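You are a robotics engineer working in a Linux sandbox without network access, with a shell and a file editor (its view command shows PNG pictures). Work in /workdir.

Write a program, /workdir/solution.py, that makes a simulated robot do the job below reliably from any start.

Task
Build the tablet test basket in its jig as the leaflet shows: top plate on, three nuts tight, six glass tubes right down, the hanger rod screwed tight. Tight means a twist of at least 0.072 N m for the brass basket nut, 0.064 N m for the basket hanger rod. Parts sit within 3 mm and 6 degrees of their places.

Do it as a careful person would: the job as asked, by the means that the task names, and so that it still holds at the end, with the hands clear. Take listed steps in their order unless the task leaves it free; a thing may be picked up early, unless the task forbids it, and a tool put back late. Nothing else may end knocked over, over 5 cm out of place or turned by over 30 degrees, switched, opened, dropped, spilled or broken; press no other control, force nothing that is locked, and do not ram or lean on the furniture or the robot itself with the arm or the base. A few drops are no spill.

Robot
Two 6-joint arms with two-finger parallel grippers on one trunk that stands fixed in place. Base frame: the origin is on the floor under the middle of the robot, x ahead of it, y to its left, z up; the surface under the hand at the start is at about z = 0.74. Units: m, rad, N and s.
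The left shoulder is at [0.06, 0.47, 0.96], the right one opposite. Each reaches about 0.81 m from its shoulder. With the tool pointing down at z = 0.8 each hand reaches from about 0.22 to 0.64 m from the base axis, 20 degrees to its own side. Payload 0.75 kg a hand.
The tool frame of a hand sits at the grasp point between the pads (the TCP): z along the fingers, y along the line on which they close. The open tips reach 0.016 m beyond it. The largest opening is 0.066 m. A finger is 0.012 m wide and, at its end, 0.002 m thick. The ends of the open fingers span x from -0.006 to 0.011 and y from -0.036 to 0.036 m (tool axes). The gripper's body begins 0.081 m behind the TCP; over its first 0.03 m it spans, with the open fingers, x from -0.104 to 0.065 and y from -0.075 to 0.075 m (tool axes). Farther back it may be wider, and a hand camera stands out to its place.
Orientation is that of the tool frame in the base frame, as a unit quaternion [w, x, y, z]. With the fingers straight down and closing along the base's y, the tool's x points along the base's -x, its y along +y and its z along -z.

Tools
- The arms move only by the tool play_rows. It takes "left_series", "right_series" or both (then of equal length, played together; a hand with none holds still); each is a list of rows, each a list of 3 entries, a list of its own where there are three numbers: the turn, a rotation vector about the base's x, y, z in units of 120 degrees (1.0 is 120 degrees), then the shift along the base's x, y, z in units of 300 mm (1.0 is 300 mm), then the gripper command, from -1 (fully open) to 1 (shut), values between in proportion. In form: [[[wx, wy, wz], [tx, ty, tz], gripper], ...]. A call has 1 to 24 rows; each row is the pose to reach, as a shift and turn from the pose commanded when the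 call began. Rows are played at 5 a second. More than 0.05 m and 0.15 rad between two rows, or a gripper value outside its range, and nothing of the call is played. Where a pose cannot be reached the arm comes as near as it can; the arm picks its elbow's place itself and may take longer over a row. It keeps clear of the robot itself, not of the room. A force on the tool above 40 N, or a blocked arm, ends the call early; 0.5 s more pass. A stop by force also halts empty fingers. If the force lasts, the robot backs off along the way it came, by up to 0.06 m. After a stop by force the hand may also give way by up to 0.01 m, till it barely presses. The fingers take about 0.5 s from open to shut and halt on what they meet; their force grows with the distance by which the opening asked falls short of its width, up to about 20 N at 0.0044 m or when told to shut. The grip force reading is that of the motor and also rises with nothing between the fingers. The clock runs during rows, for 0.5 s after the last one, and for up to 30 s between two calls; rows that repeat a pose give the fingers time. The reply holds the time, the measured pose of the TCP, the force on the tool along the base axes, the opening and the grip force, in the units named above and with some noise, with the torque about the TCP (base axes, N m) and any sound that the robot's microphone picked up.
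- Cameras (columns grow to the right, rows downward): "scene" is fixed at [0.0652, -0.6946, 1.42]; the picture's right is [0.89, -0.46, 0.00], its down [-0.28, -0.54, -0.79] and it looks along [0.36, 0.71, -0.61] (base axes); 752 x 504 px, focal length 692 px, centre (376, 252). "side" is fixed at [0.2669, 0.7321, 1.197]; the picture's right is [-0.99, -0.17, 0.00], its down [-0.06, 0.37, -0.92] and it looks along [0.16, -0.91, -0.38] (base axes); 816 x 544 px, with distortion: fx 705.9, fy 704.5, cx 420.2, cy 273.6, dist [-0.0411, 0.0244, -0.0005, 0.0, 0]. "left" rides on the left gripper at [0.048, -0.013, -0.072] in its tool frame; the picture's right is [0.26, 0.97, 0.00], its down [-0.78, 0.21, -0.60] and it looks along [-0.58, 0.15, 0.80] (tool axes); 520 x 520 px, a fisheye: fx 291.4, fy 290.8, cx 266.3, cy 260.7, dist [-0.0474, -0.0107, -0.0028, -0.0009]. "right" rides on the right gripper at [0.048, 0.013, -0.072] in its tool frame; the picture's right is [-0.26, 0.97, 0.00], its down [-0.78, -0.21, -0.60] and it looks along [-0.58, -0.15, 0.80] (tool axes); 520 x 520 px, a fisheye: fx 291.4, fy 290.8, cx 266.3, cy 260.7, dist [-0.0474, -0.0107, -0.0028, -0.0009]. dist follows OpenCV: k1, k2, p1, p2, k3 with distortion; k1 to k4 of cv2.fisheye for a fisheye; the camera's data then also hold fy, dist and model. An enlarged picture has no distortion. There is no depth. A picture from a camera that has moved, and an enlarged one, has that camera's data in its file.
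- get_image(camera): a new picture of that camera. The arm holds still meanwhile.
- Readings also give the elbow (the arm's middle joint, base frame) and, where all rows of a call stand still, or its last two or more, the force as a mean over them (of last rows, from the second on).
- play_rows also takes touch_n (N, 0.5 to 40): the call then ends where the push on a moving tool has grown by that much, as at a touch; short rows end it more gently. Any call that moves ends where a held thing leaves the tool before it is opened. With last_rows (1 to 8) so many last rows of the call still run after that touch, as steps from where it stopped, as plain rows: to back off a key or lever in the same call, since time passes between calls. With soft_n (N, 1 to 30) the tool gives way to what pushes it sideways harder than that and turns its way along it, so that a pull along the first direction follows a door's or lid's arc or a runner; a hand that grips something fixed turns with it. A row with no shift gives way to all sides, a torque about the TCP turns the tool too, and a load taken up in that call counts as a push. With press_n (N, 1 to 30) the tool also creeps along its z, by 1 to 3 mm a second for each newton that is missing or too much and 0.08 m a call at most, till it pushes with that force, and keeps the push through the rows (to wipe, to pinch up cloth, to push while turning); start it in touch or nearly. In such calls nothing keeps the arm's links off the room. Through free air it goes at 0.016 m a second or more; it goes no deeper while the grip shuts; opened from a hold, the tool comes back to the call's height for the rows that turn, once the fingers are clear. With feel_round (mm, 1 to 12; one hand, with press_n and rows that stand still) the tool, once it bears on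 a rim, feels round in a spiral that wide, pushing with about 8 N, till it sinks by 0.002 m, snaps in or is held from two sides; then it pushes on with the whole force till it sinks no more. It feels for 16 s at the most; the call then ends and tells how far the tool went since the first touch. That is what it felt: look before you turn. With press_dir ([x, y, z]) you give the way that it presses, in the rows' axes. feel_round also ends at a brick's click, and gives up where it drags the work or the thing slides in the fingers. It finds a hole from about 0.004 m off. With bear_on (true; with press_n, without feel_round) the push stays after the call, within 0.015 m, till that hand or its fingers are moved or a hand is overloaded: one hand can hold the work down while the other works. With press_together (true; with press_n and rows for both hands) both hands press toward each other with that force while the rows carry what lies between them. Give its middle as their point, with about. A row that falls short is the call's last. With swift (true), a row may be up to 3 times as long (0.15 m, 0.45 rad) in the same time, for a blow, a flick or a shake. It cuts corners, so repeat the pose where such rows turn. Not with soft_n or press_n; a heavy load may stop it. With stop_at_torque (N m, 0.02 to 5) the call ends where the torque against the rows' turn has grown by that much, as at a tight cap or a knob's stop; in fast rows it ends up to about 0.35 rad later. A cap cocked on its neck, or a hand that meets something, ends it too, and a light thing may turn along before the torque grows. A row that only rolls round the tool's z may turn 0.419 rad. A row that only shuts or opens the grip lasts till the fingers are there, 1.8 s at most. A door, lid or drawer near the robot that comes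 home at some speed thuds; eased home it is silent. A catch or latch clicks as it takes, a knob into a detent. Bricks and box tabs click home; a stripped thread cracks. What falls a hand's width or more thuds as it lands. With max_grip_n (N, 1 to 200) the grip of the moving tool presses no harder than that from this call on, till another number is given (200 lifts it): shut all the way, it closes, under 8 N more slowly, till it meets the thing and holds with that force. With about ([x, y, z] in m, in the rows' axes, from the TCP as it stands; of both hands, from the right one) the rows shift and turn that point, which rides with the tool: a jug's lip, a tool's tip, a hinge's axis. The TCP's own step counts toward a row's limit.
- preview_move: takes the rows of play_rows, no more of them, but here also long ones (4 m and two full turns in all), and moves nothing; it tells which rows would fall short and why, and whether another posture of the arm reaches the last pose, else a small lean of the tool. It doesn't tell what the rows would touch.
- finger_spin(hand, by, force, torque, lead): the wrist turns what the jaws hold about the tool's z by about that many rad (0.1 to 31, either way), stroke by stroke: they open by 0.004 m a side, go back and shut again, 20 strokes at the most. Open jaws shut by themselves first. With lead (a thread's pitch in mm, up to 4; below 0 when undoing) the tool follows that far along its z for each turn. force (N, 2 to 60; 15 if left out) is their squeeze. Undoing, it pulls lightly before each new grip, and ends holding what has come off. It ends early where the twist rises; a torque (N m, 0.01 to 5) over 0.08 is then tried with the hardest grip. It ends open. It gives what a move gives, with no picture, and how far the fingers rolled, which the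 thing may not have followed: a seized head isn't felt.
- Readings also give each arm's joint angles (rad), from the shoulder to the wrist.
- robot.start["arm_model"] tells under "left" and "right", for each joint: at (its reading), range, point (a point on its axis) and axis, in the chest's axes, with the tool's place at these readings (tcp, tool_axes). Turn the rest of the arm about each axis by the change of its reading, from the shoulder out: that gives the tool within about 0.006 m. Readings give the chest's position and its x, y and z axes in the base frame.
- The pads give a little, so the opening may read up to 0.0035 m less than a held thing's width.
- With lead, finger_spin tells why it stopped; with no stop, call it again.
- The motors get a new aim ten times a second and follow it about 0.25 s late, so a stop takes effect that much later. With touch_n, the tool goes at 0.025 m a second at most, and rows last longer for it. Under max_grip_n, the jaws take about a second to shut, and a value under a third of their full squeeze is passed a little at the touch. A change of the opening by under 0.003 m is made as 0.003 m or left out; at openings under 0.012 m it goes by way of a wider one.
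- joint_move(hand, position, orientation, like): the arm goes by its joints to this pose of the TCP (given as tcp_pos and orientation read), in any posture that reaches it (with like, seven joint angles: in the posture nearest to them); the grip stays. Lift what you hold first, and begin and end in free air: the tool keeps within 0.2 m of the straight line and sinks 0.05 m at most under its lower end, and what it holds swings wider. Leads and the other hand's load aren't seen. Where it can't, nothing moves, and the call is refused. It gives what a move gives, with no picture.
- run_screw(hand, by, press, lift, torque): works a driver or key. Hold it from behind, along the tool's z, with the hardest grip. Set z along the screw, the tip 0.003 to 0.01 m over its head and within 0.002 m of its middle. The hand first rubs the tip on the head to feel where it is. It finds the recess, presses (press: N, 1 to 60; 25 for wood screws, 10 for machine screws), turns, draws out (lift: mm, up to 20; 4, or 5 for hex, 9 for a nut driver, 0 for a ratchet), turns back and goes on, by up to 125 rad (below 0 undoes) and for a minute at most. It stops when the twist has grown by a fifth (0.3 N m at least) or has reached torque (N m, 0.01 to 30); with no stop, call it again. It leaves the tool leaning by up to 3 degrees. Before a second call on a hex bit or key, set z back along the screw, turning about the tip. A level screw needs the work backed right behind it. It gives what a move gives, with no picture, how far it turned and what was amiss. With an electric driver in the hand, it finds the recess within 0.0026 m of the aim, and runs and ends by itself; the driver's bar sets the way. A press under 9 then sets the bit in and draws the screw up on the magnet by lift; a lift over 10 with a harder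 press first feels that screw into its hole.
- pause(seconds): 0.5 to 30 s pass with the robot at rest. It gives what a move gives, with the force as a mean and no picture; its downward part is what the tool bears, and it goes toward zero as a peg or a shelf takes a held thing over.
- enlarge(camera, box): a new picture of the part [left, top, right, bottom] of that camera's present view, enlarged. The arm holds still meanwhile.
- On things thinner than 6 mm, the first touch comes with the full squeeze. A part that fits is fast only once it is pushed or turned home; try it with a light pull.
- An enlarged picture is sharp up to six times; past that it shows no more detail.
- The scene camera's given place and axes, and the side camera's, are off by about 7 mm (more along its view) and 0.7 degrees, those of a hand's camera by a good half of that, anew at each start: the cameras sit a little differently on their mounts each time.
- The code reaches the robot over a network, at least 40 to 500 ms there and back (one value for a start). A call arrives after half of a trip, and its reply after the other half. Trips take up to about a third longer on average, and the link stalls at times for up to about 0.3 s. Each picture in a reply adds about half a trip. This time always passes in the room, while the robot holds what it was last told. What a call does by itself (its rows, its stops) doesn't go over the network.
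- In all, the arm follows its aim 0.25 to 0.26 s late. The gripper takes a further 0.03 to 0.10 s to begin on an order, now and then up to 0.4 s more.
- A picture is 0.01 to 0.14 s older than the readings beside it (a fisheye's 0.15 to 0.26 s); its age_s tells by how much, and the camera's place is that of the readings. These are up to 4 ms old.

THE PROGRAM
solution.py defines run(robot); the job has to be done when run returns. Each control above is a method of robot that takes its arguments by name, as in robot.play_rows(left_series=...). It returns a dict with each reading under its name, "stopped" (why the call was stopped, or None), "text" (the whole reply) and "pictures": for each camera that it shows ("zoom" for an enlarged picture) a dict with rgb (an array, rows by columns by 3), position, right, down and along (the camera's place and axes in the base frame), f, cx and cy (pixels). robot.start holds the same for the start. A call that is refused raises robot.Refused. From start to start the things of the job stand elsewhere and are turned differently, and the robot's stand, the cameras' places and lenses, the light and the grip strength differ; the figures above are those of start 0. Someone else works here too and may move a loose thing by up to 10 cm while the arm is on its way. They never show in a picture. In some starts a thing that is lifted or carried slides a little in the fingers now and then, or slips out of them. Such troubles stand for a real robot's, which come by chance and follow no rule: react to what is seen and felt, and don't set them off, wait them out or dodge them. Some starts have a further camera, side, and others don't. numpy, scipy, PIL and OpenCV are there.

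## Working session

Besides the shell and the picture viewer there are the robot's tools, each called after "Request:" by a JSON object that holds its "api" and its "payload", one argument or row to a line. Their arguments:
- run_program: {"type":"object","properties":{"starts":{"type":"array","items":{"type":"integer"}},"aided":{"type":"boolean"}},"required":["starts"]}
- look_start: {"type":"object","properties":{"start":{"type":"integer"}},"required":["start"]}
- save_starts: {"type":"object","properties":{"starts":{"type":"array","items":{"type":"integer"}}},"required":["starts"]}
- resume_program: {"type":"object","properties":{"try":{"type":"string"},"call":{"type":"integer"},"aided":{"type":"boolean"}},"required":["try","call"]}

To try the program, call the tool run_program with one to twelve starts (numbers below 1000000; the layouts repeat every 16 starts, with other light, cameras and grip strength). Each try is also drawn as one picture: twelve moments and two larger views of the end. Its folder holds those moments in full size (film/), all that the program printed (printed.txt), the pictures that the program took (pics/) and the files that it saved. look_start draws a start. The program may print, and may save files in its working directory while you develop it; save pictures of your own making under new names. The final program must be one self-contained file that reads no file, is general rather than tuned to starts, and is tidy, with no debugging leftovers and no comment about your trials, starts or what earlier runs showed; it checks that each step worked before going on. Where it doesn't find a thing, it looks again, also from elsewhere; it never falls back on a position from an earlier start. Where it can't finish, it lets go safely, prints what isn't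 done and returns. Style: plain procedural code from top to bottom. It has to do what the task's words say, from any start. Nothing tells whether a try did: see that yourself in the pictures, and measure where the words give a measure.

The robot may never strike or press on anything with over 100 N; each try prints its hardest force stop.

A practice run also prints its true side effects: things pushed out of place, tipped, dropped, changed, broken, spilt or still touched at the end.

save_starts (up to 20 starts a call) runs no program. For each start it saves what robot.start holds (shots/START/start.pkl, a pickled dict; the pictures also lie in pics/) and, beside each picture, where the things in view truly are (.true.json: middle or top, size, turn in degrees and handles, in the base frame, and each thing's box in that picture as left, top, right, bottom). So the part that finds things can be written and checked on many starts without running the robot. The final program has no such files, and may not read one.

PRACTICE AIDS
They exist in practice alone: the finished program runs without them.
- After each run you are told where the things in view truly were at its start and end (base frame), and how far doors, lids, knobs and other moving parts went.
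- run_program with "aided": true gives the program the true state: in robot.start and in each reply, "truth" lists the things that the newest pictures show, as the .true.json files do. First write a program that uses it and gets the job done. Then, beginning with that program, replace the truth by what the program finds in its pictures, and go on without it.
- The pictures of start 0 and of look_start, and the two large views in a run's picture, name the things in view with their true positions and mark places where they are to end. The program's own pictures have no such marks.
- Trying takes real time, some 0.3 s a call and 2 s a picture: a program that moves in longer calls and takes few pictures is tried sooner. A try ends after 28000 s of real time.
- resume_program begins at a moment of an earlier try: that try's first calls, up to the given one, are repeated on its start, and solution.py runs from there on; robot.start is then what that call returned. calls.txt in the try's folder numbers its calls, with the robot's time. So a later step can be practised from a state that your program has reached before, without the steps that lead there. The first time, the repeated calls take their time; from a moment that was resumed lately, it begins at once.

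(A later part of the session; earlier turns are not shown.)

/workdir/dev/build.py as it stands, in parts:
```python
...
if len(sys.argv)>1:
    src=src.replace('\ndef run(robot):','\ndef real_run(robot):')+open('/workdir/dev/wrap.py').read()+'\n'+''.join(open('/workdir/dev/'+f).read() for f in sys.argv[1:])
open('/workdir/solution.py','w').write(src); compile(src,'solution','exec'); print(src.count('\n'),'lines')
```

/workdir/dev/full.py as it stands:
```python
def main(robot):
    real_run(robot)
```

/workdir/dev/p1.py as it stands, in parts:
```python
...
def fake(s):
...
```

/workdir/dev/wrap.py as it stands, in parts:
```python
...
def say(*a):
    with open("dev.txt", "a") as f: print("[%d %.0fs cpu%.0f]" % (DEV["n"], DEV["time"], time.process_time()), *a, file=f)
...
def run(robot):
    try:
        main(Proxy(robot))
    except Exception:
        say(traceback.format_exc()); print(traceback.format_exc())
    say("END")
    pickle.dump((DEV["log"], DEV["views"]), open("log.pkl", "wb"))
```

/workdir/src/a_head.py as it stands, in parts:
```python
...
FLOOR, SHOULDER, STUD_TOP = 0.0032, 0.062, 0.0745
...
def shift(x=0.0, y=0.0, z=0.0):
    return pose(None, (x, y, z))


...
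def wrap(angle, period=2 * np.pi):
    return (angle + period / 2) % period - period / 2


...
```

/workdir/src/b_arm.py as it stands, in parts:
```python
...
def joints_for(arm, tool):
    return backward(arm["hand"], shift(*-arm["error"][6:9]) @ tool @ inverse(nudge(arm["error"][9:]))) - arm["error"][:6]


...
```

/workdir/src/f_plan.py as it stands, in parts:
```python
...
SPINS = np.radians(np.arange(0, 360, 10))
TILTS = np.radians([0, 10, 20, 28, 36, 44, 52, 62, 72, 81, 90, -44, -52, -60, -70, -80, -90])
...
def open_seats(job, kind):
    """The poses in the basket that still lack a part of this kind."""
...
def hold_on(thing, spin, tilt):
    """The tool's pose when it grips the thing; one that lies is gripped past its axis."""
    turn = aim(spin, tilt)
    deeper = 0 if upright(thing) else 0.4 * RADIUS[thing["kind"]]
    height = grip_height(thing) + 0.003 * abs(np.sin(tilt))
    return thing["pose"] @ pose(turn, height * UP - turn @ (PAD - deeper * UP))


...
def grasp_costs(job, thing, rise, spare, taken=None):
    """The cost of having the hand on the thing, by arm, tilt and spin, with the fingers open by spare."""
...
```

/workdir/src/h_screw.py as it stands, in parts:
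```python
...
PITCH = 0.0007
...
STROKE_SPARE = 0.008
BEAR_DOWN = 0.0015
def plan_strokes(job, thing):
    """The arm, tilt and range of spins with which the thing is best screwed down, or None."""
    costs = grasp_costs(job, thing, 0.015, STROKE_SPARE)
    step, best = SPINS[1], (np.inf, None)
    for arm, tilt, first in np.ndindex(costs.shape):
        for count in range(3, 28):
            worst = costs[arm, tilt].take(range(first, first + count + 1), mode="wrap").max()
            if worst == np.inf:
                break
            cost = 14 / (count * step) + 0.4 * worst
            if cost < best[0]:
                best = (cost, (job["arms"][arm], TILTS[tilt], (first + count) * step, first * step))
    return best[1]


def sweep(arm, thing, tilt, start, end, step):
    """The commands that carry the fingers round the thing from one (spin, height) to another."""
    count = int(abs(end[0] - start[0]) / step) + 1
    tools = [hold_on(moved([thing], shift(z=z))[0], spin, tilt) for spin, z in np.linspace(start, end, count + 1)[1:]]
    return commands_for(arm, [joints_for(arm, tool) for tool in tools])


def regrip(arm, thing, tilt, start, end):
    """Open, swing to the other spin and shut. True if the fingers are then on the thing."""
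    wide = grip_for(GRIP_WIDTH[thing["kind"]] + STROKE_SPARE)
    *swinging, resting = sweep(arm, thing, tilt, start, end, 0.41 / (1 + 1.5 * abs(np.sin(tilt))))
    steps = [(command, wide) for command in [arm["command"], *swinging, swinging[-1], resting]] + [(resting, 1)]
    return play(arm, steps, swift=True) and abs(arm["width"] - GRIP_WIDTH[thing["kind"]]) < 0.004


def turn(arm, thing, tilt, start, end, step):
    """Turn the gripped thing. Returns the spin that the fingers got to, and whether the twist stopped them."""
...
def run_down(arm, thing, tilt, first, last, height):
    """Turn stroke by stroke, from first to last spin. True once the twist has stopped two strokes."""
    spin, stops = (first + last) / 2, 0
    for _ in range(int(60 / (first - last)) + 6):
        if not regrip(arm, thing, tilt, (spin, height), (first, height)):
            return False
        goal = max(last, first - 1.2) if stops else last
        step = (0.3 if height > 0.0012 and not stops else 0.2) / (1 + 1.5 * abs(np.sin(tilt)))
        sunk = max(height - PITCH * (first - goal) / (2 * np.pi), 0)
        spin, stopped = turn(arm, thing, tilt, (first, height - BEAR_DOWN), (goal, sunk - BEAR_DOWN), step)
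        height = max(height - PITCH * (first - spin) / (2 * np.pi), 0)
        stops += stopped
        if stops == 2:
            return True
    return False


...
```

```bash
cd /workdir; python3 - <<'EOF'
p='src/h_screw.py'; s=open(p).read()
old=s[s.index("    costs = grasp_costs(job, thing, 0.015, STROKE_SPARE)"):s.index("def sweep")]
new='''    costs = grasp_costs(job, thing, 0.015, STROKE_SPARE)
    step, best = SPINS[1], (np.inf, None)
    for arm, tilt in np.ndindex(costs.shape[:2]):
        joints = np.array([joints_for(job["arms"][arm], hold_on(thing, spin, TILTS[tilt])) for spin in SPINS])
        flips = np.abs(joints - np.roll(joints, 1, 0)).max(1) > 0.45
        for first in range(len(SPINS)):
            for count in range(3, 28):
                span = np.arange(first, first + count + 1) % len(SPINS)
                if costs[arm, tilt, span].max() == np.inf or flips[span[1:]].any():
                    break
                cost = 14 / (count * step) + 0.4 * costs[arm, tilt, span].max()
                if cost < best[0]:
                    best = (cost, (job["arms"][arm], TILTS[tilt], (first + count) * step, first * step))
    return best[1]


'''
s=s.replace(old,new)
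old=s[s.index("    spin, stops = (first + last) / 2, 0"):s.index("        stops += stopped")]
new='''    spin, stops = (first + last) / 2, 0
    for _ in range(int(60 / (first - last)) + 6):
        start = (first + last) / 2 if stops else first
        if not regrip(arm, thing, tilt, (spin, height), (start, height)):
            return False
        step = (0.3 if height > 0.0012 and not stops else 0.2) / (1 + 1.5 * abs(np.sin(tilt)))
        sunk = max(height - PITCH * (start - last) / (2 * np.pi), 0)
        spin, stopped = turn(arm, thing, tilt, (start, height - BEAR_DOWN), (last, sunk - BEAR_DOWN), step)
        height = max(height - PITCH * (start - spin) / (2 * np.pi), 0)
'''
s=s.replace(old,new)
open(p,'w').write(s)
p='dev/wrap.py'; s=open(p).read()
s=s.replace('''    say("END")''','''    import resource; say("END rss %d MB" % (resource.getrusage(resource.RUSAGE_SELF).ru_maxrss // 1024))''')
open(p,'w').write(s)
EOF
cd dev; cat > q2.py <<'EOF'
exec(open('p1.py').read().split("if __name__")[0])
for s in (0,9,14,6,7,12,5,1,4,3):
    job=fake(s); job['loose']=[t for t in job['loose'] if t['kind'] in('tube','rod')]
    jig=job['basket'][0]['pose']; job['basket'].append({'kind':'plate','pose':jig@shift(z=SHOULDER)}); out=[]
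    for kind in('nut','rod'):
        if kind=='rod':
            job['loose']=[]; job['basket']+=[{'kind':'tube','pose':p} for p in open_seats(job,'tube')]
        for st in open_seats(job,kind):
            th={'kind':kind,'pose':st}; r=plan_strokes(job,th); job['basket'].append(th)
            out.append('%s %s'%(kind,r and '%s t%.0f %.0f'%(r[0]['hand'][0],np.degrees(r[1]),np.degrees(r[2]-r[3]))))
    print(s,jig[:2,3],out)
EOF
python3 q2.py; python3 build.py tr.py full.py
```

```text
0 [ 0.49 -0.02] ['nut r t36 110', 'nut l t28 140', 'nut r t0 270', 'rod r t36 120']
9 [0.49 0.03] ['nut l t36 110', 'nut l t0 270', 'nut r t36 140', 'rod l t36 130']
14 [0.49 0.08] ['nut l t28 140', 'nut l t0 270', 'nut l t10 170', 'rod l t36 160']
6 [0.49 0.18] ['nut l t0 270', 'nut l t0 270', 'nut l t0 270', 'rod l t0 270']
7 [ 0.44 -0.07] ['nut r t0 270', 'nut r t0 270', 'nut r t0 270', 'rod r t0 270']
12 [0.44 0.03] ['nut l t28 140', 'nut l t0 270', 'nut r t10 170', 'rod l t36 160']
5 [0.39 0.08] ['nut l t0 270', 'nut l t0 270', 'nut l t0 270', 'rod l t0 270']
1 [0.44 0.13] ['nut l t0 270', 'nut l t0 270', 'nut l t0 270', 'rod l t0 270']
4 [0.44 0.08] ['nut l t0 270', 'nut l t0 270', 'nut l t0 270', 'rod l t0 270']
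3 [0.49 0.13] ['nut l t0 270', 'nut l t0 270', 'nut l t0 270', 'rod l t0 270']
1716 lines
```

Request:
{"api": "run_program", "payload": {
  "starts": [16,17,18,24,25,26,27,31],
  "aided": true
}}

```text
start 16: the program ran to its end; ended at 1596 s after 858 calls; force stops 0; side effects: none; picture: runs/023_start16/film.png
truly, at the start (base frame, m): basket top plate middle [0.372, 0.1, 0.752], turned -99.0 degrees; glass basket tube middle [0.297, -0.075, 0.779], turned -32.0 degrees; glass basket tube middle [0.328, -0.172, 0.779], turned 83.0 degrees; glass basket tube middle [0.548, -0.341, 0.779], turned 119.0 degrees; glass basket tube middle [0.419, -0.103, 0.779], turned -3.0 degrees; glass basket tube middle [0.566, -0.235, 0.752], turned -91.0 degrees; glass basket tube middle [0.482, -0.277, 0.787], turned -90.0 degrees; brass basket nut middle [0.605, 0.152, 0.746], turned 25.0 degrees; brass basket nut middle [0.59, 0.212, 0.746], turned 140.0 degrees; brass basket nut middle [0.586, 0.076, 0.746], turned 34.0 degrees; basket hanger rod middle [0.544, 0.142, 0.79], turned 98.0 degrees; white hose plug middle [0.342, 0.477, 0.747], turned -180.0 degrees; blue hose plug middle [0.38, 0.473, 0.747], turned -180.0 degrees; yellow hose plug middle [0.304, 0.451, 0.747], turned -180.0 degrees; red hose plug middle [0.418, 0.455, 0.747], turned -180.0 degrees; basket frame middle [0.492, -0.02, 0.788], turned -90.0 degrees
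truly, at the end (base frame, m): basket top plate middle [0.492, -0.02, 0.83], turned -90.0 degrees; glass basket tube middle [0.517, -0.034, 0.798], turned -11.0 degrees; glass basket tube middle [0.467, -0.035, 0.798], turned 123.0 degrees; glass basket tube middle [0.492, -0.048, 0.798], turned 110.0 degrees; glass basket tube middle [0.517, -0.005, 0.798], turned -23.0 degrees; glass basket tube middle [0.566, -0.235, 0.752], turned -91.0 degrees; glass basket tube middle [0.468, -0.006, 0.798], turned -70.0 degrees; brass basket nut middle [0.471, 0.016, 0.831], turned 60.0 degrees; brass basket nut middle [0.533, -0.019, 0.831], turned 81.0 degrees; brass basket nut middle [0.472, -0.055, 0.831], turned -7.0 degrees; basket hanger rod middle [0.543, 0.178, 0.79], turned 99.0 degrees; yellow hose plug middle [0.304, 0.451, 0.747], turned -180.0 degrees; white hose plug middle [0.342, 0.477, 0.747], turned -180.0 degrees; blue hose plug middle [0.38, 0.473, 0.747], turned -180.0 degrees; red hose plug middle [0.418, 0.455, 0.747], turned -180.0 degrees; tube draining board middle [0.452, -0.225, 0.751], turned -90.0 degrees
Not done. Not fitted or not tight: 1 tube, 1 rod

start 17: the program ran to its end; ended at 1278 s after 535 calls; force stops 0; side effects: none; picture: runs/023_start17/film.png
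truly, at the start (base frame, m): basket top plate middle [0.34, 0.335, 0.752], turned -119.0 degrees; glass basket tube middle [0.389, 0.039, 0.761], turned 162.0 degrees; glass basket tube middle [0.379, -0.08, 0.787], turned -104.0 degrees; glass basket tube middle [0.288, -0.067, 0.779], turned 163.0 degrees; glass basket tube middle [0.345, 0.108, 0.779], turned -164.0 degrees; glass basket tube middle [0.421, -0.081, 0.787], turned -32.0 degrees; glass basket tube middle [0.425, -0.144, 0.787], turned -104.0 degrees; brass basket nut middle [0.368, 0.506, 0.746], turned 93.0 degrees; brass basket nut middle [0.43, 0.333, 0.746], turned 9.0 degrees; brass basket nut middle [0.448, 0.298, 0.746], turned 77.0 degrees; basket hanger rod middle [0.571, 0.336, 0.79], turned 124.0 degrees; tube draining board middle [0.408, -0.087, 0.751], turned -104.0 degrees; basket frame middle [0.442, 0.13, 0.788], turned -90.0 degrees; basket leaflet middle [0.698, 0.031, 0.873], turned -97.0 degrees; hanger stand middle [0.571, 0.336, 0.753], turned -56.0 degrees; red hose plug middle [0.368, 0.605, 0.747], turned -180.0 degrees
truly, at the end (base frame, m): basket top plate middle [0.442, 0.13, 0.83], turned -90.0 degrees; glass basket tube middle [0.467, 0.145, 0.798], turned 151.0 degrees; glass basket tube middle [0.417, 0.116, 0.798], turned -82.0 degrees; glass basket tube middle [0.417, 0.144, 0.798], turned 145.0 degrees; glass basket tube middle [0.442, 0.101, 0.798], turned -72.0 degrees; glass basket tube middle [0.442, 0.158, 0.798], turned -141.0 degrees; glass basket tube middle [0.467, 0.116, 0.798], turned 16.0 degrees; brass basket nut middle [0.421, 0.094, 0.831], turned 26.0 degrees; brass basket nut middle [0.421, 0.165, 0.831], turned -35.0 degrees; brass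 basket nut middle [0.483, 0.13, 0.831], turned 36.0 degrees; basket hanger rod middle [0.442, 0.13, 0.882], turned 89.0 degrees; yellow hose plug middle [0.254, 0.601, 0.747], turned -180.0 degrees; red hose plug middle [0.368, 0.605, 0.747], turned -180.0 degrees; blue hose plug middle [0.33, 0.623, 0.747], turned -180.0 degrees; white hose plug middle [0.292, 0.627, 0.747], turned -180.0 degrees; hanger stand middle [0.571, 0.336, 0.753], turned -56.0 degrees
The basket is built.

start 18: the program ran to its end; ended at 1465 s after 877 calls; force stops 0; side effects: none; picture: runs/023_start18/film.png
truly, at the start (base frame, m): basket top plate middle [0.342, 0.293, 0.752], turned -59.0 degrees; glass basket tube middle [0.301, 0.018, 0.779], turned 158.0 degrees; glass basket tube middle [0.33, -0.102, 0.787], turned -90.0 degrees; glass basket tube middle [0.288, -0.218, 0.752], turned 90.0 degrees; glass basket tube middle [0.343, 0.069, 0.779], turned -59.0 degrees; glass basket tube middle [0.39, -0.102, 0.787], turned -90.0 degrees; glass basket tube middle [0.468, -0.139, 0.779], turned -24.0 degrees; brass basket nut middle [0.395, 0.44, 0.746], turned -48.0 degrees; brass basket nut middle [0.44, 0.251, 0.746], turned 72.0 degrees; brass basket nut middle [0.539, 0.2, 0.746], turned 54.0 degrees; basket hanger rod middle [0.532, 0.306, 0.79], turned 70.0 degrees; tube draining board middle [0.36, -0.102, 0.751], turned -90.0 degrees; basket frame middle [0.442, 0.13, 0.788], turned -90.0 degrees; hanger stand middle [0.532, 0.306, 0.753], turned -110.0 degrees; basket leaflet middle [0.701, 0.199, 0.873], turned -96.0 degrees
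truly, at the end (base frame, m): basket top plate middle [0.442, 0.13, 0.83], turned -90.0 degrees; glass basket tube middle [0.442, 0.101, 0.798], turned 79.0 degrees; glass basket tube middle [0.466, 0.115, 0.798], turned -20.0 degrees; glass basket tube middle [0.442, 0.159, 0.798], turned 152.0 degrees; glass basket tube middle [0.417, 0.116, 0.798], turned -69.0 degrees; glass basket tube middle [0.467, 0.144, 0.798], turned -110.0 degrees; glass basket tube middle [0.417, 0.144, 0.798], turned 29.0 degrees; brass basket nut middle [0.421, 0.166, 0.831], turned -111.0 degrees; brass basket nut middle [0.421, 0.095, 0.831], turned 25.0 degrees; brass basket nut middle [0.483, 0.13, 0.831], turned -7.0 degrees; basket hanger rod middle [0.552, 0.278, 0.766], turned 27.0 degrees; yellow hose plug middle [0.254, 0.601, 0.747], turned 180.0 degrees; red hose plug middle [0.368, 0.605, 0.747], turned 180.0 degrees; blue hose plug middle [0.33, 0.623, 0.747], turned 180.0 degrees; white hose plug middle [0.292, 0.627, 0.747], turned 180.0 degrees; hanger stand middle [0.528, 0.306, 0.753], turned -107.0 degrees
Not done. Not fitted or not tight: 1 rod

start 24: the program ran to its end; ended at 66 s after 58 calls; force stops 0; side effects: none; picture: runs/023_start24/film.png
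truly, at the start (base frame, m): basket top plate middle [0.276, 0.274, 0.752], turned 0.0 degrees; glass basket tube middle [0.331, -0.065, 0.787], turned -99.0 degrees; glass basket tube middle [0.323, -0.116, 0.787], turned -99.0 degrees; glass basket tube middle [0.315, -0.167, 0.787], turned -99.0 degrees; glass basket tube middle [0.438, 0.001, 0.779], turned -137.0 degrees; glass basket tube middle [0.4, -0.135, 0.787], turned 91.0 degrees; glass basket tube middle [0.465, -0.191, 0.779], turned 155.0 degrees; brass basket nut middle [0.452, 0.276, 0.746], turned -127.0 degrees; brass basket nut middle [0.489, 0.143, 0.746], turned 39.0 degrees; brass basket nut middle [0.427, 0.183, 0.746], turned 71.0 degrees; basket hanger rod middle [0.549, 0.257, 0.79], turned 71.0 degrees; tube draining board middle [0.353, -0.121, 0.751], turned -99.0 degrees; basket frame middle [0.392, 0.08, 0.788], turned -90.0 degrees; basket leaflet middle [0.64, -0.015, 0.873], turned -83.0 degrees; hanger stand middle [0.549, 0.257, 0.753], turned -109.0 degrees
truly, at the end (base frame, m): basket top plate middle [0.276, 0.274, 0.752], turned 0.0 degrees; glass basket tube middle [0.331, -0.065, 0.787], turned -99.0 degrees; glass basket tube middle [0.323, -0.116, 0.787], turned -99.0 degrees; glass basket tube middle [0.315, -0.167, 0.787], turned -99.0 degrees; glass basket tube middle [0.438, 0.001, 0.779], turned -137.0 degrees; glass basket tube middle [0.4, -0.135, 0.787], turned 91.0 degrees; glass basket tube middle [0.465, -0.191, 0.779], turned 155.0 degrees; brass basket nut middle [0.452, 0.276, 0.746], turned -127.0 degrees; brass basket nut middle [0.489, 0.143, 0.746], turned 39.0 degrees; brass basket nut middle [0.427, 0.183, 0.746], turned 71.0 degrees;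 basket hanger rod middle [0.549, 0.257, 0.79], turned 71.0 degrees; basket frame middle [0.392, 0.08, 0.788], turned -90.0 degrees; basket leaflet middle [0.64, -0.015, 0.873], turned -83.0 degrees; hanger stand middle [0.549, 0.257, 0.753], turned -109.0 degrees; tube draining board middle [0.353, -0.121, 0.751], turned -99.0 degrees
Not done: the jig was not found, so nothing was fitted.

start 25: the program ran to its end; ended at 1658 s after 971 calls; force stops 0; side effects: none; picture: runs/023_start25/film.png
truly, at the start (base frame, m): basket top plate middle [0.351, 0.133, 0.752], turned -136.0 degrees; glass basket tube middle [0.493, -0.178, 0.787], turned -1.0 degrees; glass basket tube middle [0.476, -0.216, 0.787], turned -93.0 degrees; glass basket tube middle [0.371, -0.205, 0.779], turned 48.0 degrees; glass basket tube middle [0.485, -0.113, 0.757], turned 87.0 degrees; glass basket tube middle [0.555, -0.227, 0.787], turned 144.0 degrees; glass basket tube middle [0.533, -0.271, 0.787], turned -93.0 degrees; brass basket nut middle [0.479, 0.331, 0.746], turned 111.0 degrees; brass basket nut middle [0.61, 0.14, 0.746], turned 87.0 degrees; brass basket nut middle [0.592, 0.095, 0.746], turned -17.0 degrees; basket hanger rod middle [0.589, 0.244, 0.79], turned 83.0 degrees; tube draining board middle [0.506, -0.217, 0.751], turned -93.0 degrees; basket frame middle [0.492, 0.03, 0.788], turned -90.0 degrees
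truly, at the end (base frame, m): basket top plate middle [0.492, 0.03, 0.83], turned -90.0 degrees; glass basket tube middle [0.467, 0.044, 0.798], turned 8.0 degrees; glass basket tube middle [0.467, 0.016, 0.798], turned -32.0 degrees; glass basket tube middle [0.516, 0.044, 0.798], turned 47.0 degrees; glass basket tube middle [0.485, -0.113, 0.757], turned 87.0 degrees; glass basket tube middle [0.491, 0.058, 0.798], turned -124.0 degrees; glass basket tube middle [0.516, 0.016, 0.798], turned -42.0 degrees; brass basket nut middle [0.532, 0.03, 0.831], turned 71.0 degrees; brass basket nut middle [0.471, -0.005, 0.831], turned -2.0 degrees; brass basket nut middle [0.471, 0.066, 0.831], turned -15.0 degrees; basket hanger rod middle [0.563, 0.266, 0.79], turned 83.0 degrees; yellow hose plug middle [0.304, 0.501, 0.747], turned -180.0 degrees; white hose plug middle [0.342, 0.527, 0.747], turned -180.0 degrees; blue hose plug middle [0.38, 0.523, 0.747], turned -180.0 degrees; red hose plug middle [0.418, 0.505, 0.747], turned -180.0 degrees; tube draining board middle [0.506, -0.217, 0.751], turned -93.0 degrees
Not done. Not fitted or not tight: 1 tube, 1 rod

start 26: the program ran to its end; ended at 1077 s after 546 calls; force stops 0; side effects: none; picture: runs/023_start26/film.png
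truly, at the start (base frame, m): basket top plate middle [0.38, 0.348, 0.752], turned 85.0 degrees; glass basket tube middle [0.299, 0.038, 0.779], turned 110.0 degrees; glass basket tube middle [0.436, -0.062, 0.787], turned -85.0 degrees; glass basket tube middle [0.447, -0.204, 0.779], turned -131.0 degrees; glass basket tube middle [0.531, 0.076, 0.753], turned -180.0 degrees; glass basket tube middle [0.496, -0.057, 0.787], turned -85.0 degrees; glass basket tube middle [0.46, -0.139, 0.787], turned 19.0 degrees; brass basket nut middle [0.508, 0.458, 0.746], turned -59.0 degrees; brass basket nut middle [0.437, 0.251, 0.746], turned 58.0 degrees; brass basket nut middle [0.544, 0.226, 0.746], turned -59.0 degrees; basket hanger rod middle [0.525, 0.335, 0.79], turned 94.0 degrees; tube draining board middle [0.466, -0.059, 0.751], turned -85.0 degrees; basket frame middle [0.442, 0.13, 0.788], turned -90.0 degrees; hanger stand middle [0.525, 0.335, 0.753], turned -86.0 degrees; basket leaflet middle [0.689, 0.254, 0.873], turned -93.0 degrees
truly, at the end (base frame, m): basket top plate middle [0.442, 0.13, 0.83], turned 30.0 degrees; glass basket tube middle [0.442, 0.102, 0.798], turned 31.0 degrees; glass basket tube middle [0.417, 0.116, 0.798], turned -74.0 degrees; glass basket tube middle [0.417, 0.144, 0.798], turned -140.0 degrees; glass basket tube middle [0.442, 0.159, 0.798], turned -131.0 degrees; glass basket tube middle [0.466, 0.145, 0.798], turned -116.0 degrees; glass basket tube middle [0.467, 0.116, 0.798], turned 110.0 degrees; brass basket nut middle [0.422, 0.094, 0.831], turned -110.0 degrees; brass basket nut middle [0.483, 0.13, 0.831], turned 53.0 degrees; brass basket nut middle [0.421, 0.165, 0.831], turned -94.0 degrees; basket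 hanger rod middle [0.442, 0.13, 0.882], turned 67.0 degrees; yellow hose plug middle [0.254, 0.601, 0.747], turned 180.0 degrees; red hose plug middle [0.368, 0.605, 0.747], turned 180.0 degrees; blue hose plug middle [0.33, 0.623, 0.747], turned 180.0 degrees; white hose plug middle [0.292, 0.627, 0.747], turned 180.0 degrees; hanger stand middle [0.525, 0.336, 0.753], turned -86.0 degrees
The basket is built.

start 27: the program ran to its end; ended at 1116 s after 547 calls; force stops 0; side effects: none; picture: runs/023_start27/film.png
truly, at the start (base frame, m): basket top plate middle [0.313, 0.225, 0.752], turned 169.0 degrees; glass basket tube middle [0.321, 0.053, 0.779], turned -139.0 degrees; glass basket tube middle [0.387, 0.004, 0.779], turned -88.0 degrees; glass basket tube middle [0.308, -0.075, 0.779], turned 16.0 degrees; glass basket tube middle [0.491, 0.039, 0.779], turned 111.0 degrees; glass basket tube middle [0.45, -0.119, 0.787], turned -86.0 degrees; glass basket tube middle [0.453, -0.171, 0.787], turned -86.0 degrees; brass basket nut middle [0.422, 0.363, 0.746], turned 6.0 degrees; brass basket nut middle [0.484, 0.299, 0.746], turned -87.0 degrees; brass basket nut middle [0.548, 0.255, 0.746], turned -167.0 degrees; basket hanger rod middle [0.55, 0.33, 0.79], turned 113.0 degrees; tube draining board middle [0.42, -0.121, 0.751], turned -86.0 degrees; basket frame middle [0.442, 0.13, 0.788], turned -90.0 degrees; hanger stand middle [0.55, 0.33, 0.753], turned -67.0 degrees; basket leaflet middle [0.686, 0.05, 0.873], turned -93.0 degrees; red hose plug middle [0.368, 0.605, 0.747], turned 180.0 degrees
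truly, at the end (base frame, m): basket top plate middle [0.442, 0.13, 0.83], turned 150.0 degrees; glass basket tube middle [0.467, 0.116, 0.798], turned -69.0 degrees; glass basket tube middle [0.442, 0.101, 0.798], turned 3.0 degrees; glass basket tube middle [0.466, 0.144, 0.798], turned -3.0 degrees; glass basket tube middle [0.418, 0.115, 0.798], turned 112.0 degrees; glass basket tube middle [0.442, 0.159, 0.798], turned -5.0 degrees; glass basket tube middle [0.417, 0.144, 0.798], turned -82.0 degrees; brass basket nut middle [0.483, 0.131, 0.831], turned -51.0 degrees; brass basket nut middle [0.422, 0.094, 0.831], turned 179.0 degrees; brass basket nut middle [0.421, 0.165, 0.831], turned 103.0 degrees; basket hanger rod middle [0.442, 0.13, 0.882], turned 38.0 degrees; yellow hose plug middle [0.254, 0.601, 0.747], turned 180.0 degrees; red hose plug middle [0.368, 0.605, 0.747], turned 180.0 degrees; blue hose plug middle [0.33, 0.623, 0.747], turned 180.0 degrees; white hose plug middle [0.292, 0.627, 0.747], turned 180.0 degrees; hanger stand middle [0.551, 0.33, 0.753], turned -66.0 degrees
The basket is built.

start 31: the program ran to its end; ended at 66 s after 58 calls; force stops 0; side effects: none; picture: runs/023_start31/film.png
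truly, at the start (base frame, m): basket top plate middle [0.309, 0.312, 0.752], turned -151.0 degrees; glass basket tube middle [0.337, 0.004, 0.779], turned -84.0 degrees; glass basket tube middle [0.371, -0.167, 0.787], turned -77.0 degrees; glass basket tube middle [0.293, -0.226, 0.779], turned 138.0 degrees; glass basket tube middle [0.434, -0.042, 0.779], turned -179.0 degrees; glass basket tube middle [0.43, -0.154, 0.787], turned -77.0 degrees; glass basket tube middle [0.442, -0.204, 0.787], turned -77.0 degrees; brass basket nut middle [0.432, 0.399, 0.746], turned -43.0 degrees; brass basket nut middle [0.425, 0.207, 0.746], turned 90.0 degrees; brass basket nut middle [0.334, 0.11, 0.746], turned -59.0 degrees; basket hanger rod middle [0.558, 0.293, 0.79], turned 78.0 degrees; tube draining board middle [0.401, -0.161, 0.751], turned -77.0 degrees; basket frame middle [0.442, 0.08, 0.788], turned -90.0 degrees; basket leaflet middle [0.655, -0.028, 0.873], turned -81.0 degrees; hanger stand middle [0.558, 0.293, 0.753], turned -102.0 degrees
truly, at the end (base frame, m): basket top plate middle [0.309, 0.312, 0.752], turned -151.0 degrees; glass basket tube middle [0.337, 0.004, 0.779], turned -84.0 degrees; glass basket tube middle [0.371, -0.167, 0.787], turned -77.0 degrees; glass basket tube middle [0.293, -0.226, 0.779], turned 138.0 degrees; glass basket tube middle [0.434, -0.042, 0.779], turned -179.0 degrees; glass basket tube middle [0.43, -0.154, 0.787], turned -77.0 degrees; glass basket tube middle [0.442, -0.204, 0.787], turned -77.0 degrees; brass basket nut middle [0.432, 0.399, 0.746], turned -43.0 degrees; brass basket nut middle [0.425, 0.207, 0.746], turned 90.0 degrees; brass basket nut middle [0.334, 0.11, 0.746], turned -59.0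 degrees; basket hanger rod middle [0.558, 0.293, 0.79], turned 78.0 degrees; basket frame middle [0.442, 0.08, 0.788], turned -90.0 degrees; basket leaflet middle [0.655, -0.028, 0.873], turned -81.0 degrees; hanger stand middle [0.558, 0.293, 0.753], turned -102.0 degrees; tube draining board middle [0.401, -0.161, 0.751], turned -77.0 degrees
Not done: the jig was not found, so nothing was fitted.
```

```bash
cd /workdir; ls; ls runs | tail -20; cd dev; cat sm.py; cat /tmp/f.sh; wc -l ../src/*
```

```text
dev
pics
runs
shots
solution.py
src
start0
019_start6
019_start7
020_start3
020_start7
021_start3
022_start0
022_start1
022_start10
022_start14
022_start2
022_start4
022_start9
023_start16
023_start17
023_start18
023_start24
023_start25
023_start26
023_start27
023_start31
import sys,re
# compact summary of dev.txt
for run in sys.argv[1:]:
    print('==',run); out=[]; n=0
    for l in open('/workdir/runs/%s/dev.txt'%run):
        m=re.match(r'\[(\d+) (\d+)s cpu\d+\] +(.*)',l)
        if not m: out.append('\n'+l.rstrip()[:150]); continue
        c,t,x=m.groups()
        if x.startswith('PLAN'):
            w=x.split(); out.append('\n%s@%s '%(c,t)+(' '.join([w[1],w[2][0].upper(),w[3],'t'+w[5],'c'+w[7]]) if len(w)>3 else x))
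        elif x.startswith('STROKES'): out.append('\n%s@%s '%(c,t)+re.sub(r'array|[\[\]\(\)\']|\. *',' ',x)); n=0
        elif x.startswith('turn'): n+=1; out.append('S' if 'True' in x[:40] else '.') ; continue
        elif x.startswith('regrip False'): out.append('REGRIP!')
        elif x.startswith('fetch') and not x.startswith('fetch held'): out.append(' '+' '.join(x.split()[:4]))
        elif x.startswith('find_again None'): out.append(' notseen')
        elif x.startswith('held False') or x.startswith('seat None') or x.startswith('inspect None'): out.append(' '+' '.join(x.split()[:2]))
        elif x.startswith('enter'): out.append(' e'+x.split()[1][0])
        elif x.startswith('snag') and 'False' in x: out.append(' '+x.replace(' False','!').replace('snag ','s'))
        elif x.startswith('move_one False'): out.append(' FAIL')
        elif x.startswith('screw_down'): out.append(' '+x.split()[1])
        elif x.startswith('survey'): out.append('\n%s@%s survey %s %d'%(c,t,x.split()[1],x.count('(')))
        elif x.startswith('!') and 'torque grew' not in x: out.append(' !'+x[2:90])
        elif x.startswith(('END','Trace','NOTE')): out.append('\n%s@%s '%(c,t)+x[:200])
    print(''.join(out).strip())
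f () 
{ 
    awk -v a=$2 -v b=$3 '{n=substr($1,2)+0; if(n>=a&&n<=b) print}' $1/dev.txt | grep -v SAVED | sed -E 's/ cpu[0-9]+//; s/array//g; s/ +/ /g; s/ M \[.*//; s/w [0-9.]+ g [0-9.]+//' | cut -c1-${4:-150}
}
  142 ../src/a_head.py
  122 ../src/b_arm.py
  292 ../src/c_see.py
  154 ../src/d_room.py
  176 ../src/e_find.py
  296 ../src/f_plan.py
  228 ../src/g_hand.py
   95 ../src/h_screw.py
   78 ../src/i_run.py
 1583 total
```

```bash
cd /workdir/src; cat a_head.py b_arm.py
```

```text
"""Build the tablet test basket in its jig: top plate, three nuts, six tubes, hanger rod.

Poses are 4 x 4 matrices in metres. The "room" frame is level, with the table at TABLE.
Both arms are calibrated against the jig with their own cameras, and every part is found
again right before it is taken and measured in the fingers before it is set down.
"""
import cv2
import numpy as np
from scipy.optimize import least_squares
from scipy.spatial.transform import Rotation

cv2.setNumThreads(1)

# ---------------------------------------------------------------- the robot

HANDS = ("left", "right")
SIDE = {"left": 1.0, "right": -1.0}
UPPER_ARM = np.array([0.05955, 0.0, 0.3])
FOREARM = 0.3
HAND_LENGTH = 0.19974
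JOINT_LOW = np.array([-3.0, -1.75, 0.5, -2.9, 0.25, -2.95])
JOINT_HIGH = np.array([3.0, 1.17, 3.0, 2.9, 2.15, 2.95])
TIP = 0.016
FULL_OPENING = 0.066
UP = np.array([0.0, 0.0, 1.0])

# ---------------------------------------------------------------- the parts
# Each part has its origin in the middle of its foot and z along its axis; the jig's origin is in its top face.

TABLE = 0.74
JIG_HALF, JIG_TOP = 0.062, 0.016
FLOOR, SHOULDER, STUD_TOP = 0.0032, 0.062, 0.0745
POSTS = [0.041 * np.array([np.cos(a), np.sin(a)]) for a in np.radians([0, 120, 240])]
SOCKETS = [0.0285 * np.array([np.cos(a), np.sin(a)]) for a in np.radians([30, 90, 150, 210, 270, 330])]
PLATE_TOP, BOSS_TOP, BOSS_STUD_TOP = 0.0065, 0.0183, 0.024
NUT_TOP = 0.013
TUBE_RADIUS, TUBE_TOP = 0.0124, 0.0775
KNOB_FOOT, ROD_TOP = 0.074, 0.090
STAND_RADIUS = 0.026


# ---------------------------------------------------------------- geometry

def rot(vector):
    return cv2.Rodrigues(np.asarray(vector, float))[0]


def rot_y(angle):
    c, s = np.cos(angle), np.sin(angle)
    return np.array([[c, 0, s], [0, 1, 0], [-s, 0, c]])


def rot_z(angle):
    c, s = np.cos(angle), np.sin(angle)
    return np.array([[c, -s, 0], [s, c, 0], [0, 0, 1]])


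def rotvec(matrix):
    return Rotation.from_matrix(matrix[:3, :3]).as_rotvec()


def pose(turn=None, place=(0, 0, 0)):
    result = np.eye(4)
    result[:3, 3] = place
    if turn is not None:
        result[:3, :3] = turn
    return result


def shift(x=0.0, y=0.0, z=0.0):
    return pose(None, (x, y, z))


def nudge(six):
    return pose(rot(six[:3]), six[3:6])


def inverse(frame):
    return pose(frame[:3, :3].T, -frame[:3, :3].T @ frame[:3, 3])


def apply(frame, points):
    return np.asarray(points) @ frame[:3, :3].T + frame[:3, 3]


def length(vector):
    return float(np.linalg.norm(vector))


def unit(vector):
    return vector / (np.linalg.norm(vector, axis=-1, keepdims=True) + 1e-12)


def heading(vector):
    return float(np.arctan2(vector[1], vector[0]))


def wrap(angle, period=2 * np.pi):
    return (angle + period / 2) % period - period / 2


def swing(a, b):
    """The smallest rotation that takes direction a to direction b."""
    axis = np.cross(unit(a), unit(b))
    return rot(unit(axis) * np.arctan2(length(axis), unit(a) @ unit(b)))


def aim(yaw, tilt=0.0):
    """Fingers down, then leaning by tilt so that they point toward yaw, away from the camera."""
    return rot_z(yaw) @ rot_y(-tilt) @ np.diag([-1.0, 1.0, -1.0])


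def between(a, b, share):
    turn = rot(rotvec(b[:3, :3] @ a[:3, :3].T) * share)
    return pose(turn @ a[:3, :3], a[:3, 3] + (b[:3, 3] - a[:3, 3]) * share)


# ---------------------------------------------------------------- kinematics

def shoulder(hand):
    return np.array([0.06, 0.47 * SIDE[hand], 0.96])


def forward(hand, q):
    turn = rot_z(q[0]) @ rot_y(q[1])
    elbow = shoulder(hand) + turn @ UPPER_ARM
    turn = turn @ rot_y(q[2])
    wrist = elbow + FOREARM * turn[:, 2]
    turn = turn @ rot_z(q[3]) @ rot_y(q[4]) @ rot_z(q[5])
    return pose(turn, wrist + HAND_LENGTH * turn[:, 2])


def backward(hand, tool):
    """Joint angles with the elbow up; a pose beyond reach gives the straight arm."""
    wrist = tool[:3, 3] - HAND_LENGTH * tool[:3, 2] - shoulder(hand)
    upper, crook = length(UPPER_ARM), np.arctan2(UPPER_ARM[0], UPPER_ARM[2])
    bend = np.arccos(np.clip((wrist @ wrist - upper ** 2 - FOREARM ** 2) / (2 * upper * FOREARM), -1, 1))
    lean = np.arctan2(length(wrist[:2]), wrist[2]) - np.arctan2(FOREARM * np.sin(bend), upper + FOREARM * np.cos(bend))
    rest = (rot_z(heading(wrist)) @ rot_y(lean + bend)).T @ tool[:3, :3]
    return np.array([heading(wrist), lean - crook, bend + crook, np.arctan2(rest[1, 2], rest[0, 2]),
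                     np.arccos(np.clip(rest[2, 2], -1, 1)), np.arctan2(rest[2, 1], -rest[2, 0])])



def located(arm, q=None):
    """Where the tool truly is in the room when the joints read q."""
    q = arm["q"] if q is None else q
    return shift(*arm["error"][6:9]) @ forward(arm["hand"], q + arm["error"][:6]) @ nudge(arm["error"][9:])


def joints_for(arm, tool):
    return backward(arm["hand"], shift(*-arm["error"][6:9]) @ tool @ inverse(nudge(arm["error"][9:]))) - arm["error"][:6]


def within_reach(q):
    return bool((q > JOINT_LOW).all() and (q < JOINT_HIGH).all())


def lag(q, way):
    """How far the soft joints trail their command, from weight and from friction against their way."""
    forearm = rot_y(q[1] + q[2])
    tool = forearm @ rot_z(q[3]) @ rot_y(q[4])
    out = FOREARM * forearm[0, 2] + 0.07 * tool[0, 2]
    load = 1.6 * (rot_y(q[1]) @ UPPER_ARM)[0] + out
    pull = np.array([-tool[1, 2], tool[0, 2], 0.0])
    sag = np.array([0, 7.5 + 27 * load, 26 * out, 12 * pull @ forearm[:, 2], 16 * pull @ tool[:, 1], 0])
    drag = np.array([2.7, 3.5 + 27 * load, 9, 2.3, 2.5, 3.2])
    return (sag - way * drag) / 1000


# ---------------------------------------------------------------- moving

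def new_arm(robot, hand):
    picture = robot.start["pictures"][hand]
    arm = {"robot": robot, "hand": hand, "error": np.zeros(15), "grip": -1.0, "fixes": [], "held": None,
           "lens": (picture["f"], np.array([picture["cx"], picture["cy"]]), np.array(picture["rgb"].shape[1::-1]))}
    take_reading(arm, robot.start)
    arm["mount"] = inverse(located(arm)) @ camera_pose(picture)
    return arm


def take_reading(arm, reply):
    hand = arm["hand"]
    turn = Rotation.from_quat(np.roll(reply[hand + "_orientation"], -1)).as_matrix()
    arm["q"] = backward(hand, pose(turn, reply[hand + "_tcp_pos"]))
    arm["width"] = reply[hand + "_width"]
    arm["force"] = np.array(reply[hand + "_wrist_force"])
    arm["torque"] = np.array(reply[hand + "_torque"])


def jump(arm, q):
    """Go by the joints to q. Afterwards the commanded pose is known again."""
    arm["command"] = q - lag(q, 0)
    tool = forward(arm["hand"], arm["command"])
    turn = np.roll(Rotation.from_matrix(tool[:3, :3]).as_quat(), 1)
    try:
        take_reading(arm, arm["robot"].joint_move(hand=arm["hand"], position=tool[:3, 3].tolist(), orientation=turn.tolist()))
    except arm["robot"].Refused:
        arm["command"] = arm["q"]


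def play(arm, steps, **options):
    """Play (joint command, grip) steps as rows. False if the robot stopped early."""
    hand, rows, last, pace = arm["hand"], [], arm["command"], 3.3 if options.get("swift") else 1
    for command, grip in steps:
        a, b = forward(hand, last), forward(hand, command)
        count = int(max(length(b[:3, 3] - a[:3, 3]) / 0.04, length(rotvec(b @ inverse(a))) / 0.13) / pace) + 1
        rows += [(last + (command - last) * (i + 1) / count, grip) for i in range(count)]
        last = command
    for first in range(0, len(rows), 24):
        origin, series = forward(hand, arm["command"]), []
        for command, grip in rows[first:first + 24]:
            tool = forward(hand, command)
            series.append([(rotvec(tool @ inverse(origin)) / np.radians(120)).tolist(),
                           ((tool[:3, 3] - origin[:3, 3]) / 0.3).tolist(), float(grip)])
        reply = arm["robot"].play_rows(**{hand + "_series": series}, **options)
        take_reading(arm, reply)
        arm["command"], arm["grip"] = command, grip
        if reply["stopped"] or "out of reach" in reply["text"]:
            arm["stopped"] = reply["stopped"] or "out of reach"
            jump(arm, arm["q"])
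            return False
    return True


def commands_for(arm, path):
    """Joint commands that pull the soft joints along the path, wait for them, and then just bear their weight."""
    commands, way, last = [], np.zeros(6), arm["q"]
    for q in path + path[-1:]:
        moving = np.abs(q - last) > 0.001
        way, last = np.where(moving, np.sign(q - last), way), np.where(moving, q, last)
        commands.append(q - lag(q, way))
    return commands + [path[-1] - lag(path[-1], 0)]


def follow(arm, path, grip=None):
    """Go along a path of joint angles. What a free arm misses its end by is made up for in the next moves."""
    if not play(arm, [(command, arm["grip"] if grip is None else grip) for command in commands_for(arm, path)]):
        return False
    if abs(arm["force"][2]) < 3 and length((located(arm) - located(arm, path[-1]))[:3, 3]) < 0.006:
        arm["command"] = arm["command"] + 0.2 * (arm["q"] - path[-1])
    return True


def straight(arm, start, goal, step):
    count = int(max(length(goal[:3, 3] - start[:3, 3]) / step, length(rotvec(goal @ inverse(start))) / 0.1)) + 1
    return [joints_for(arm, between(start, goal, (i + 1) / count)) for i in range(count)]


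def by_joints(start, goal):
    count = int(np.abs((goal - start) * [1.6, 1.6, 1.2, 1, 1, 1]).max() / 0.11) + 1
    return [start + (goal - start) * (i + 1) / count for i in range(count)]


def glide(arm, goal, step=0.006):
    return follow(arm, straight(arm, located(arm), goal, step))


def grip_for(opening):
    return float(np.clip(1 - 2 * opening / FULL_OPENING, -1, 1))


def set_fingers(arm, opening):
    return play(arm, [(arm["command"], grip_for(opening))] * 2)
```

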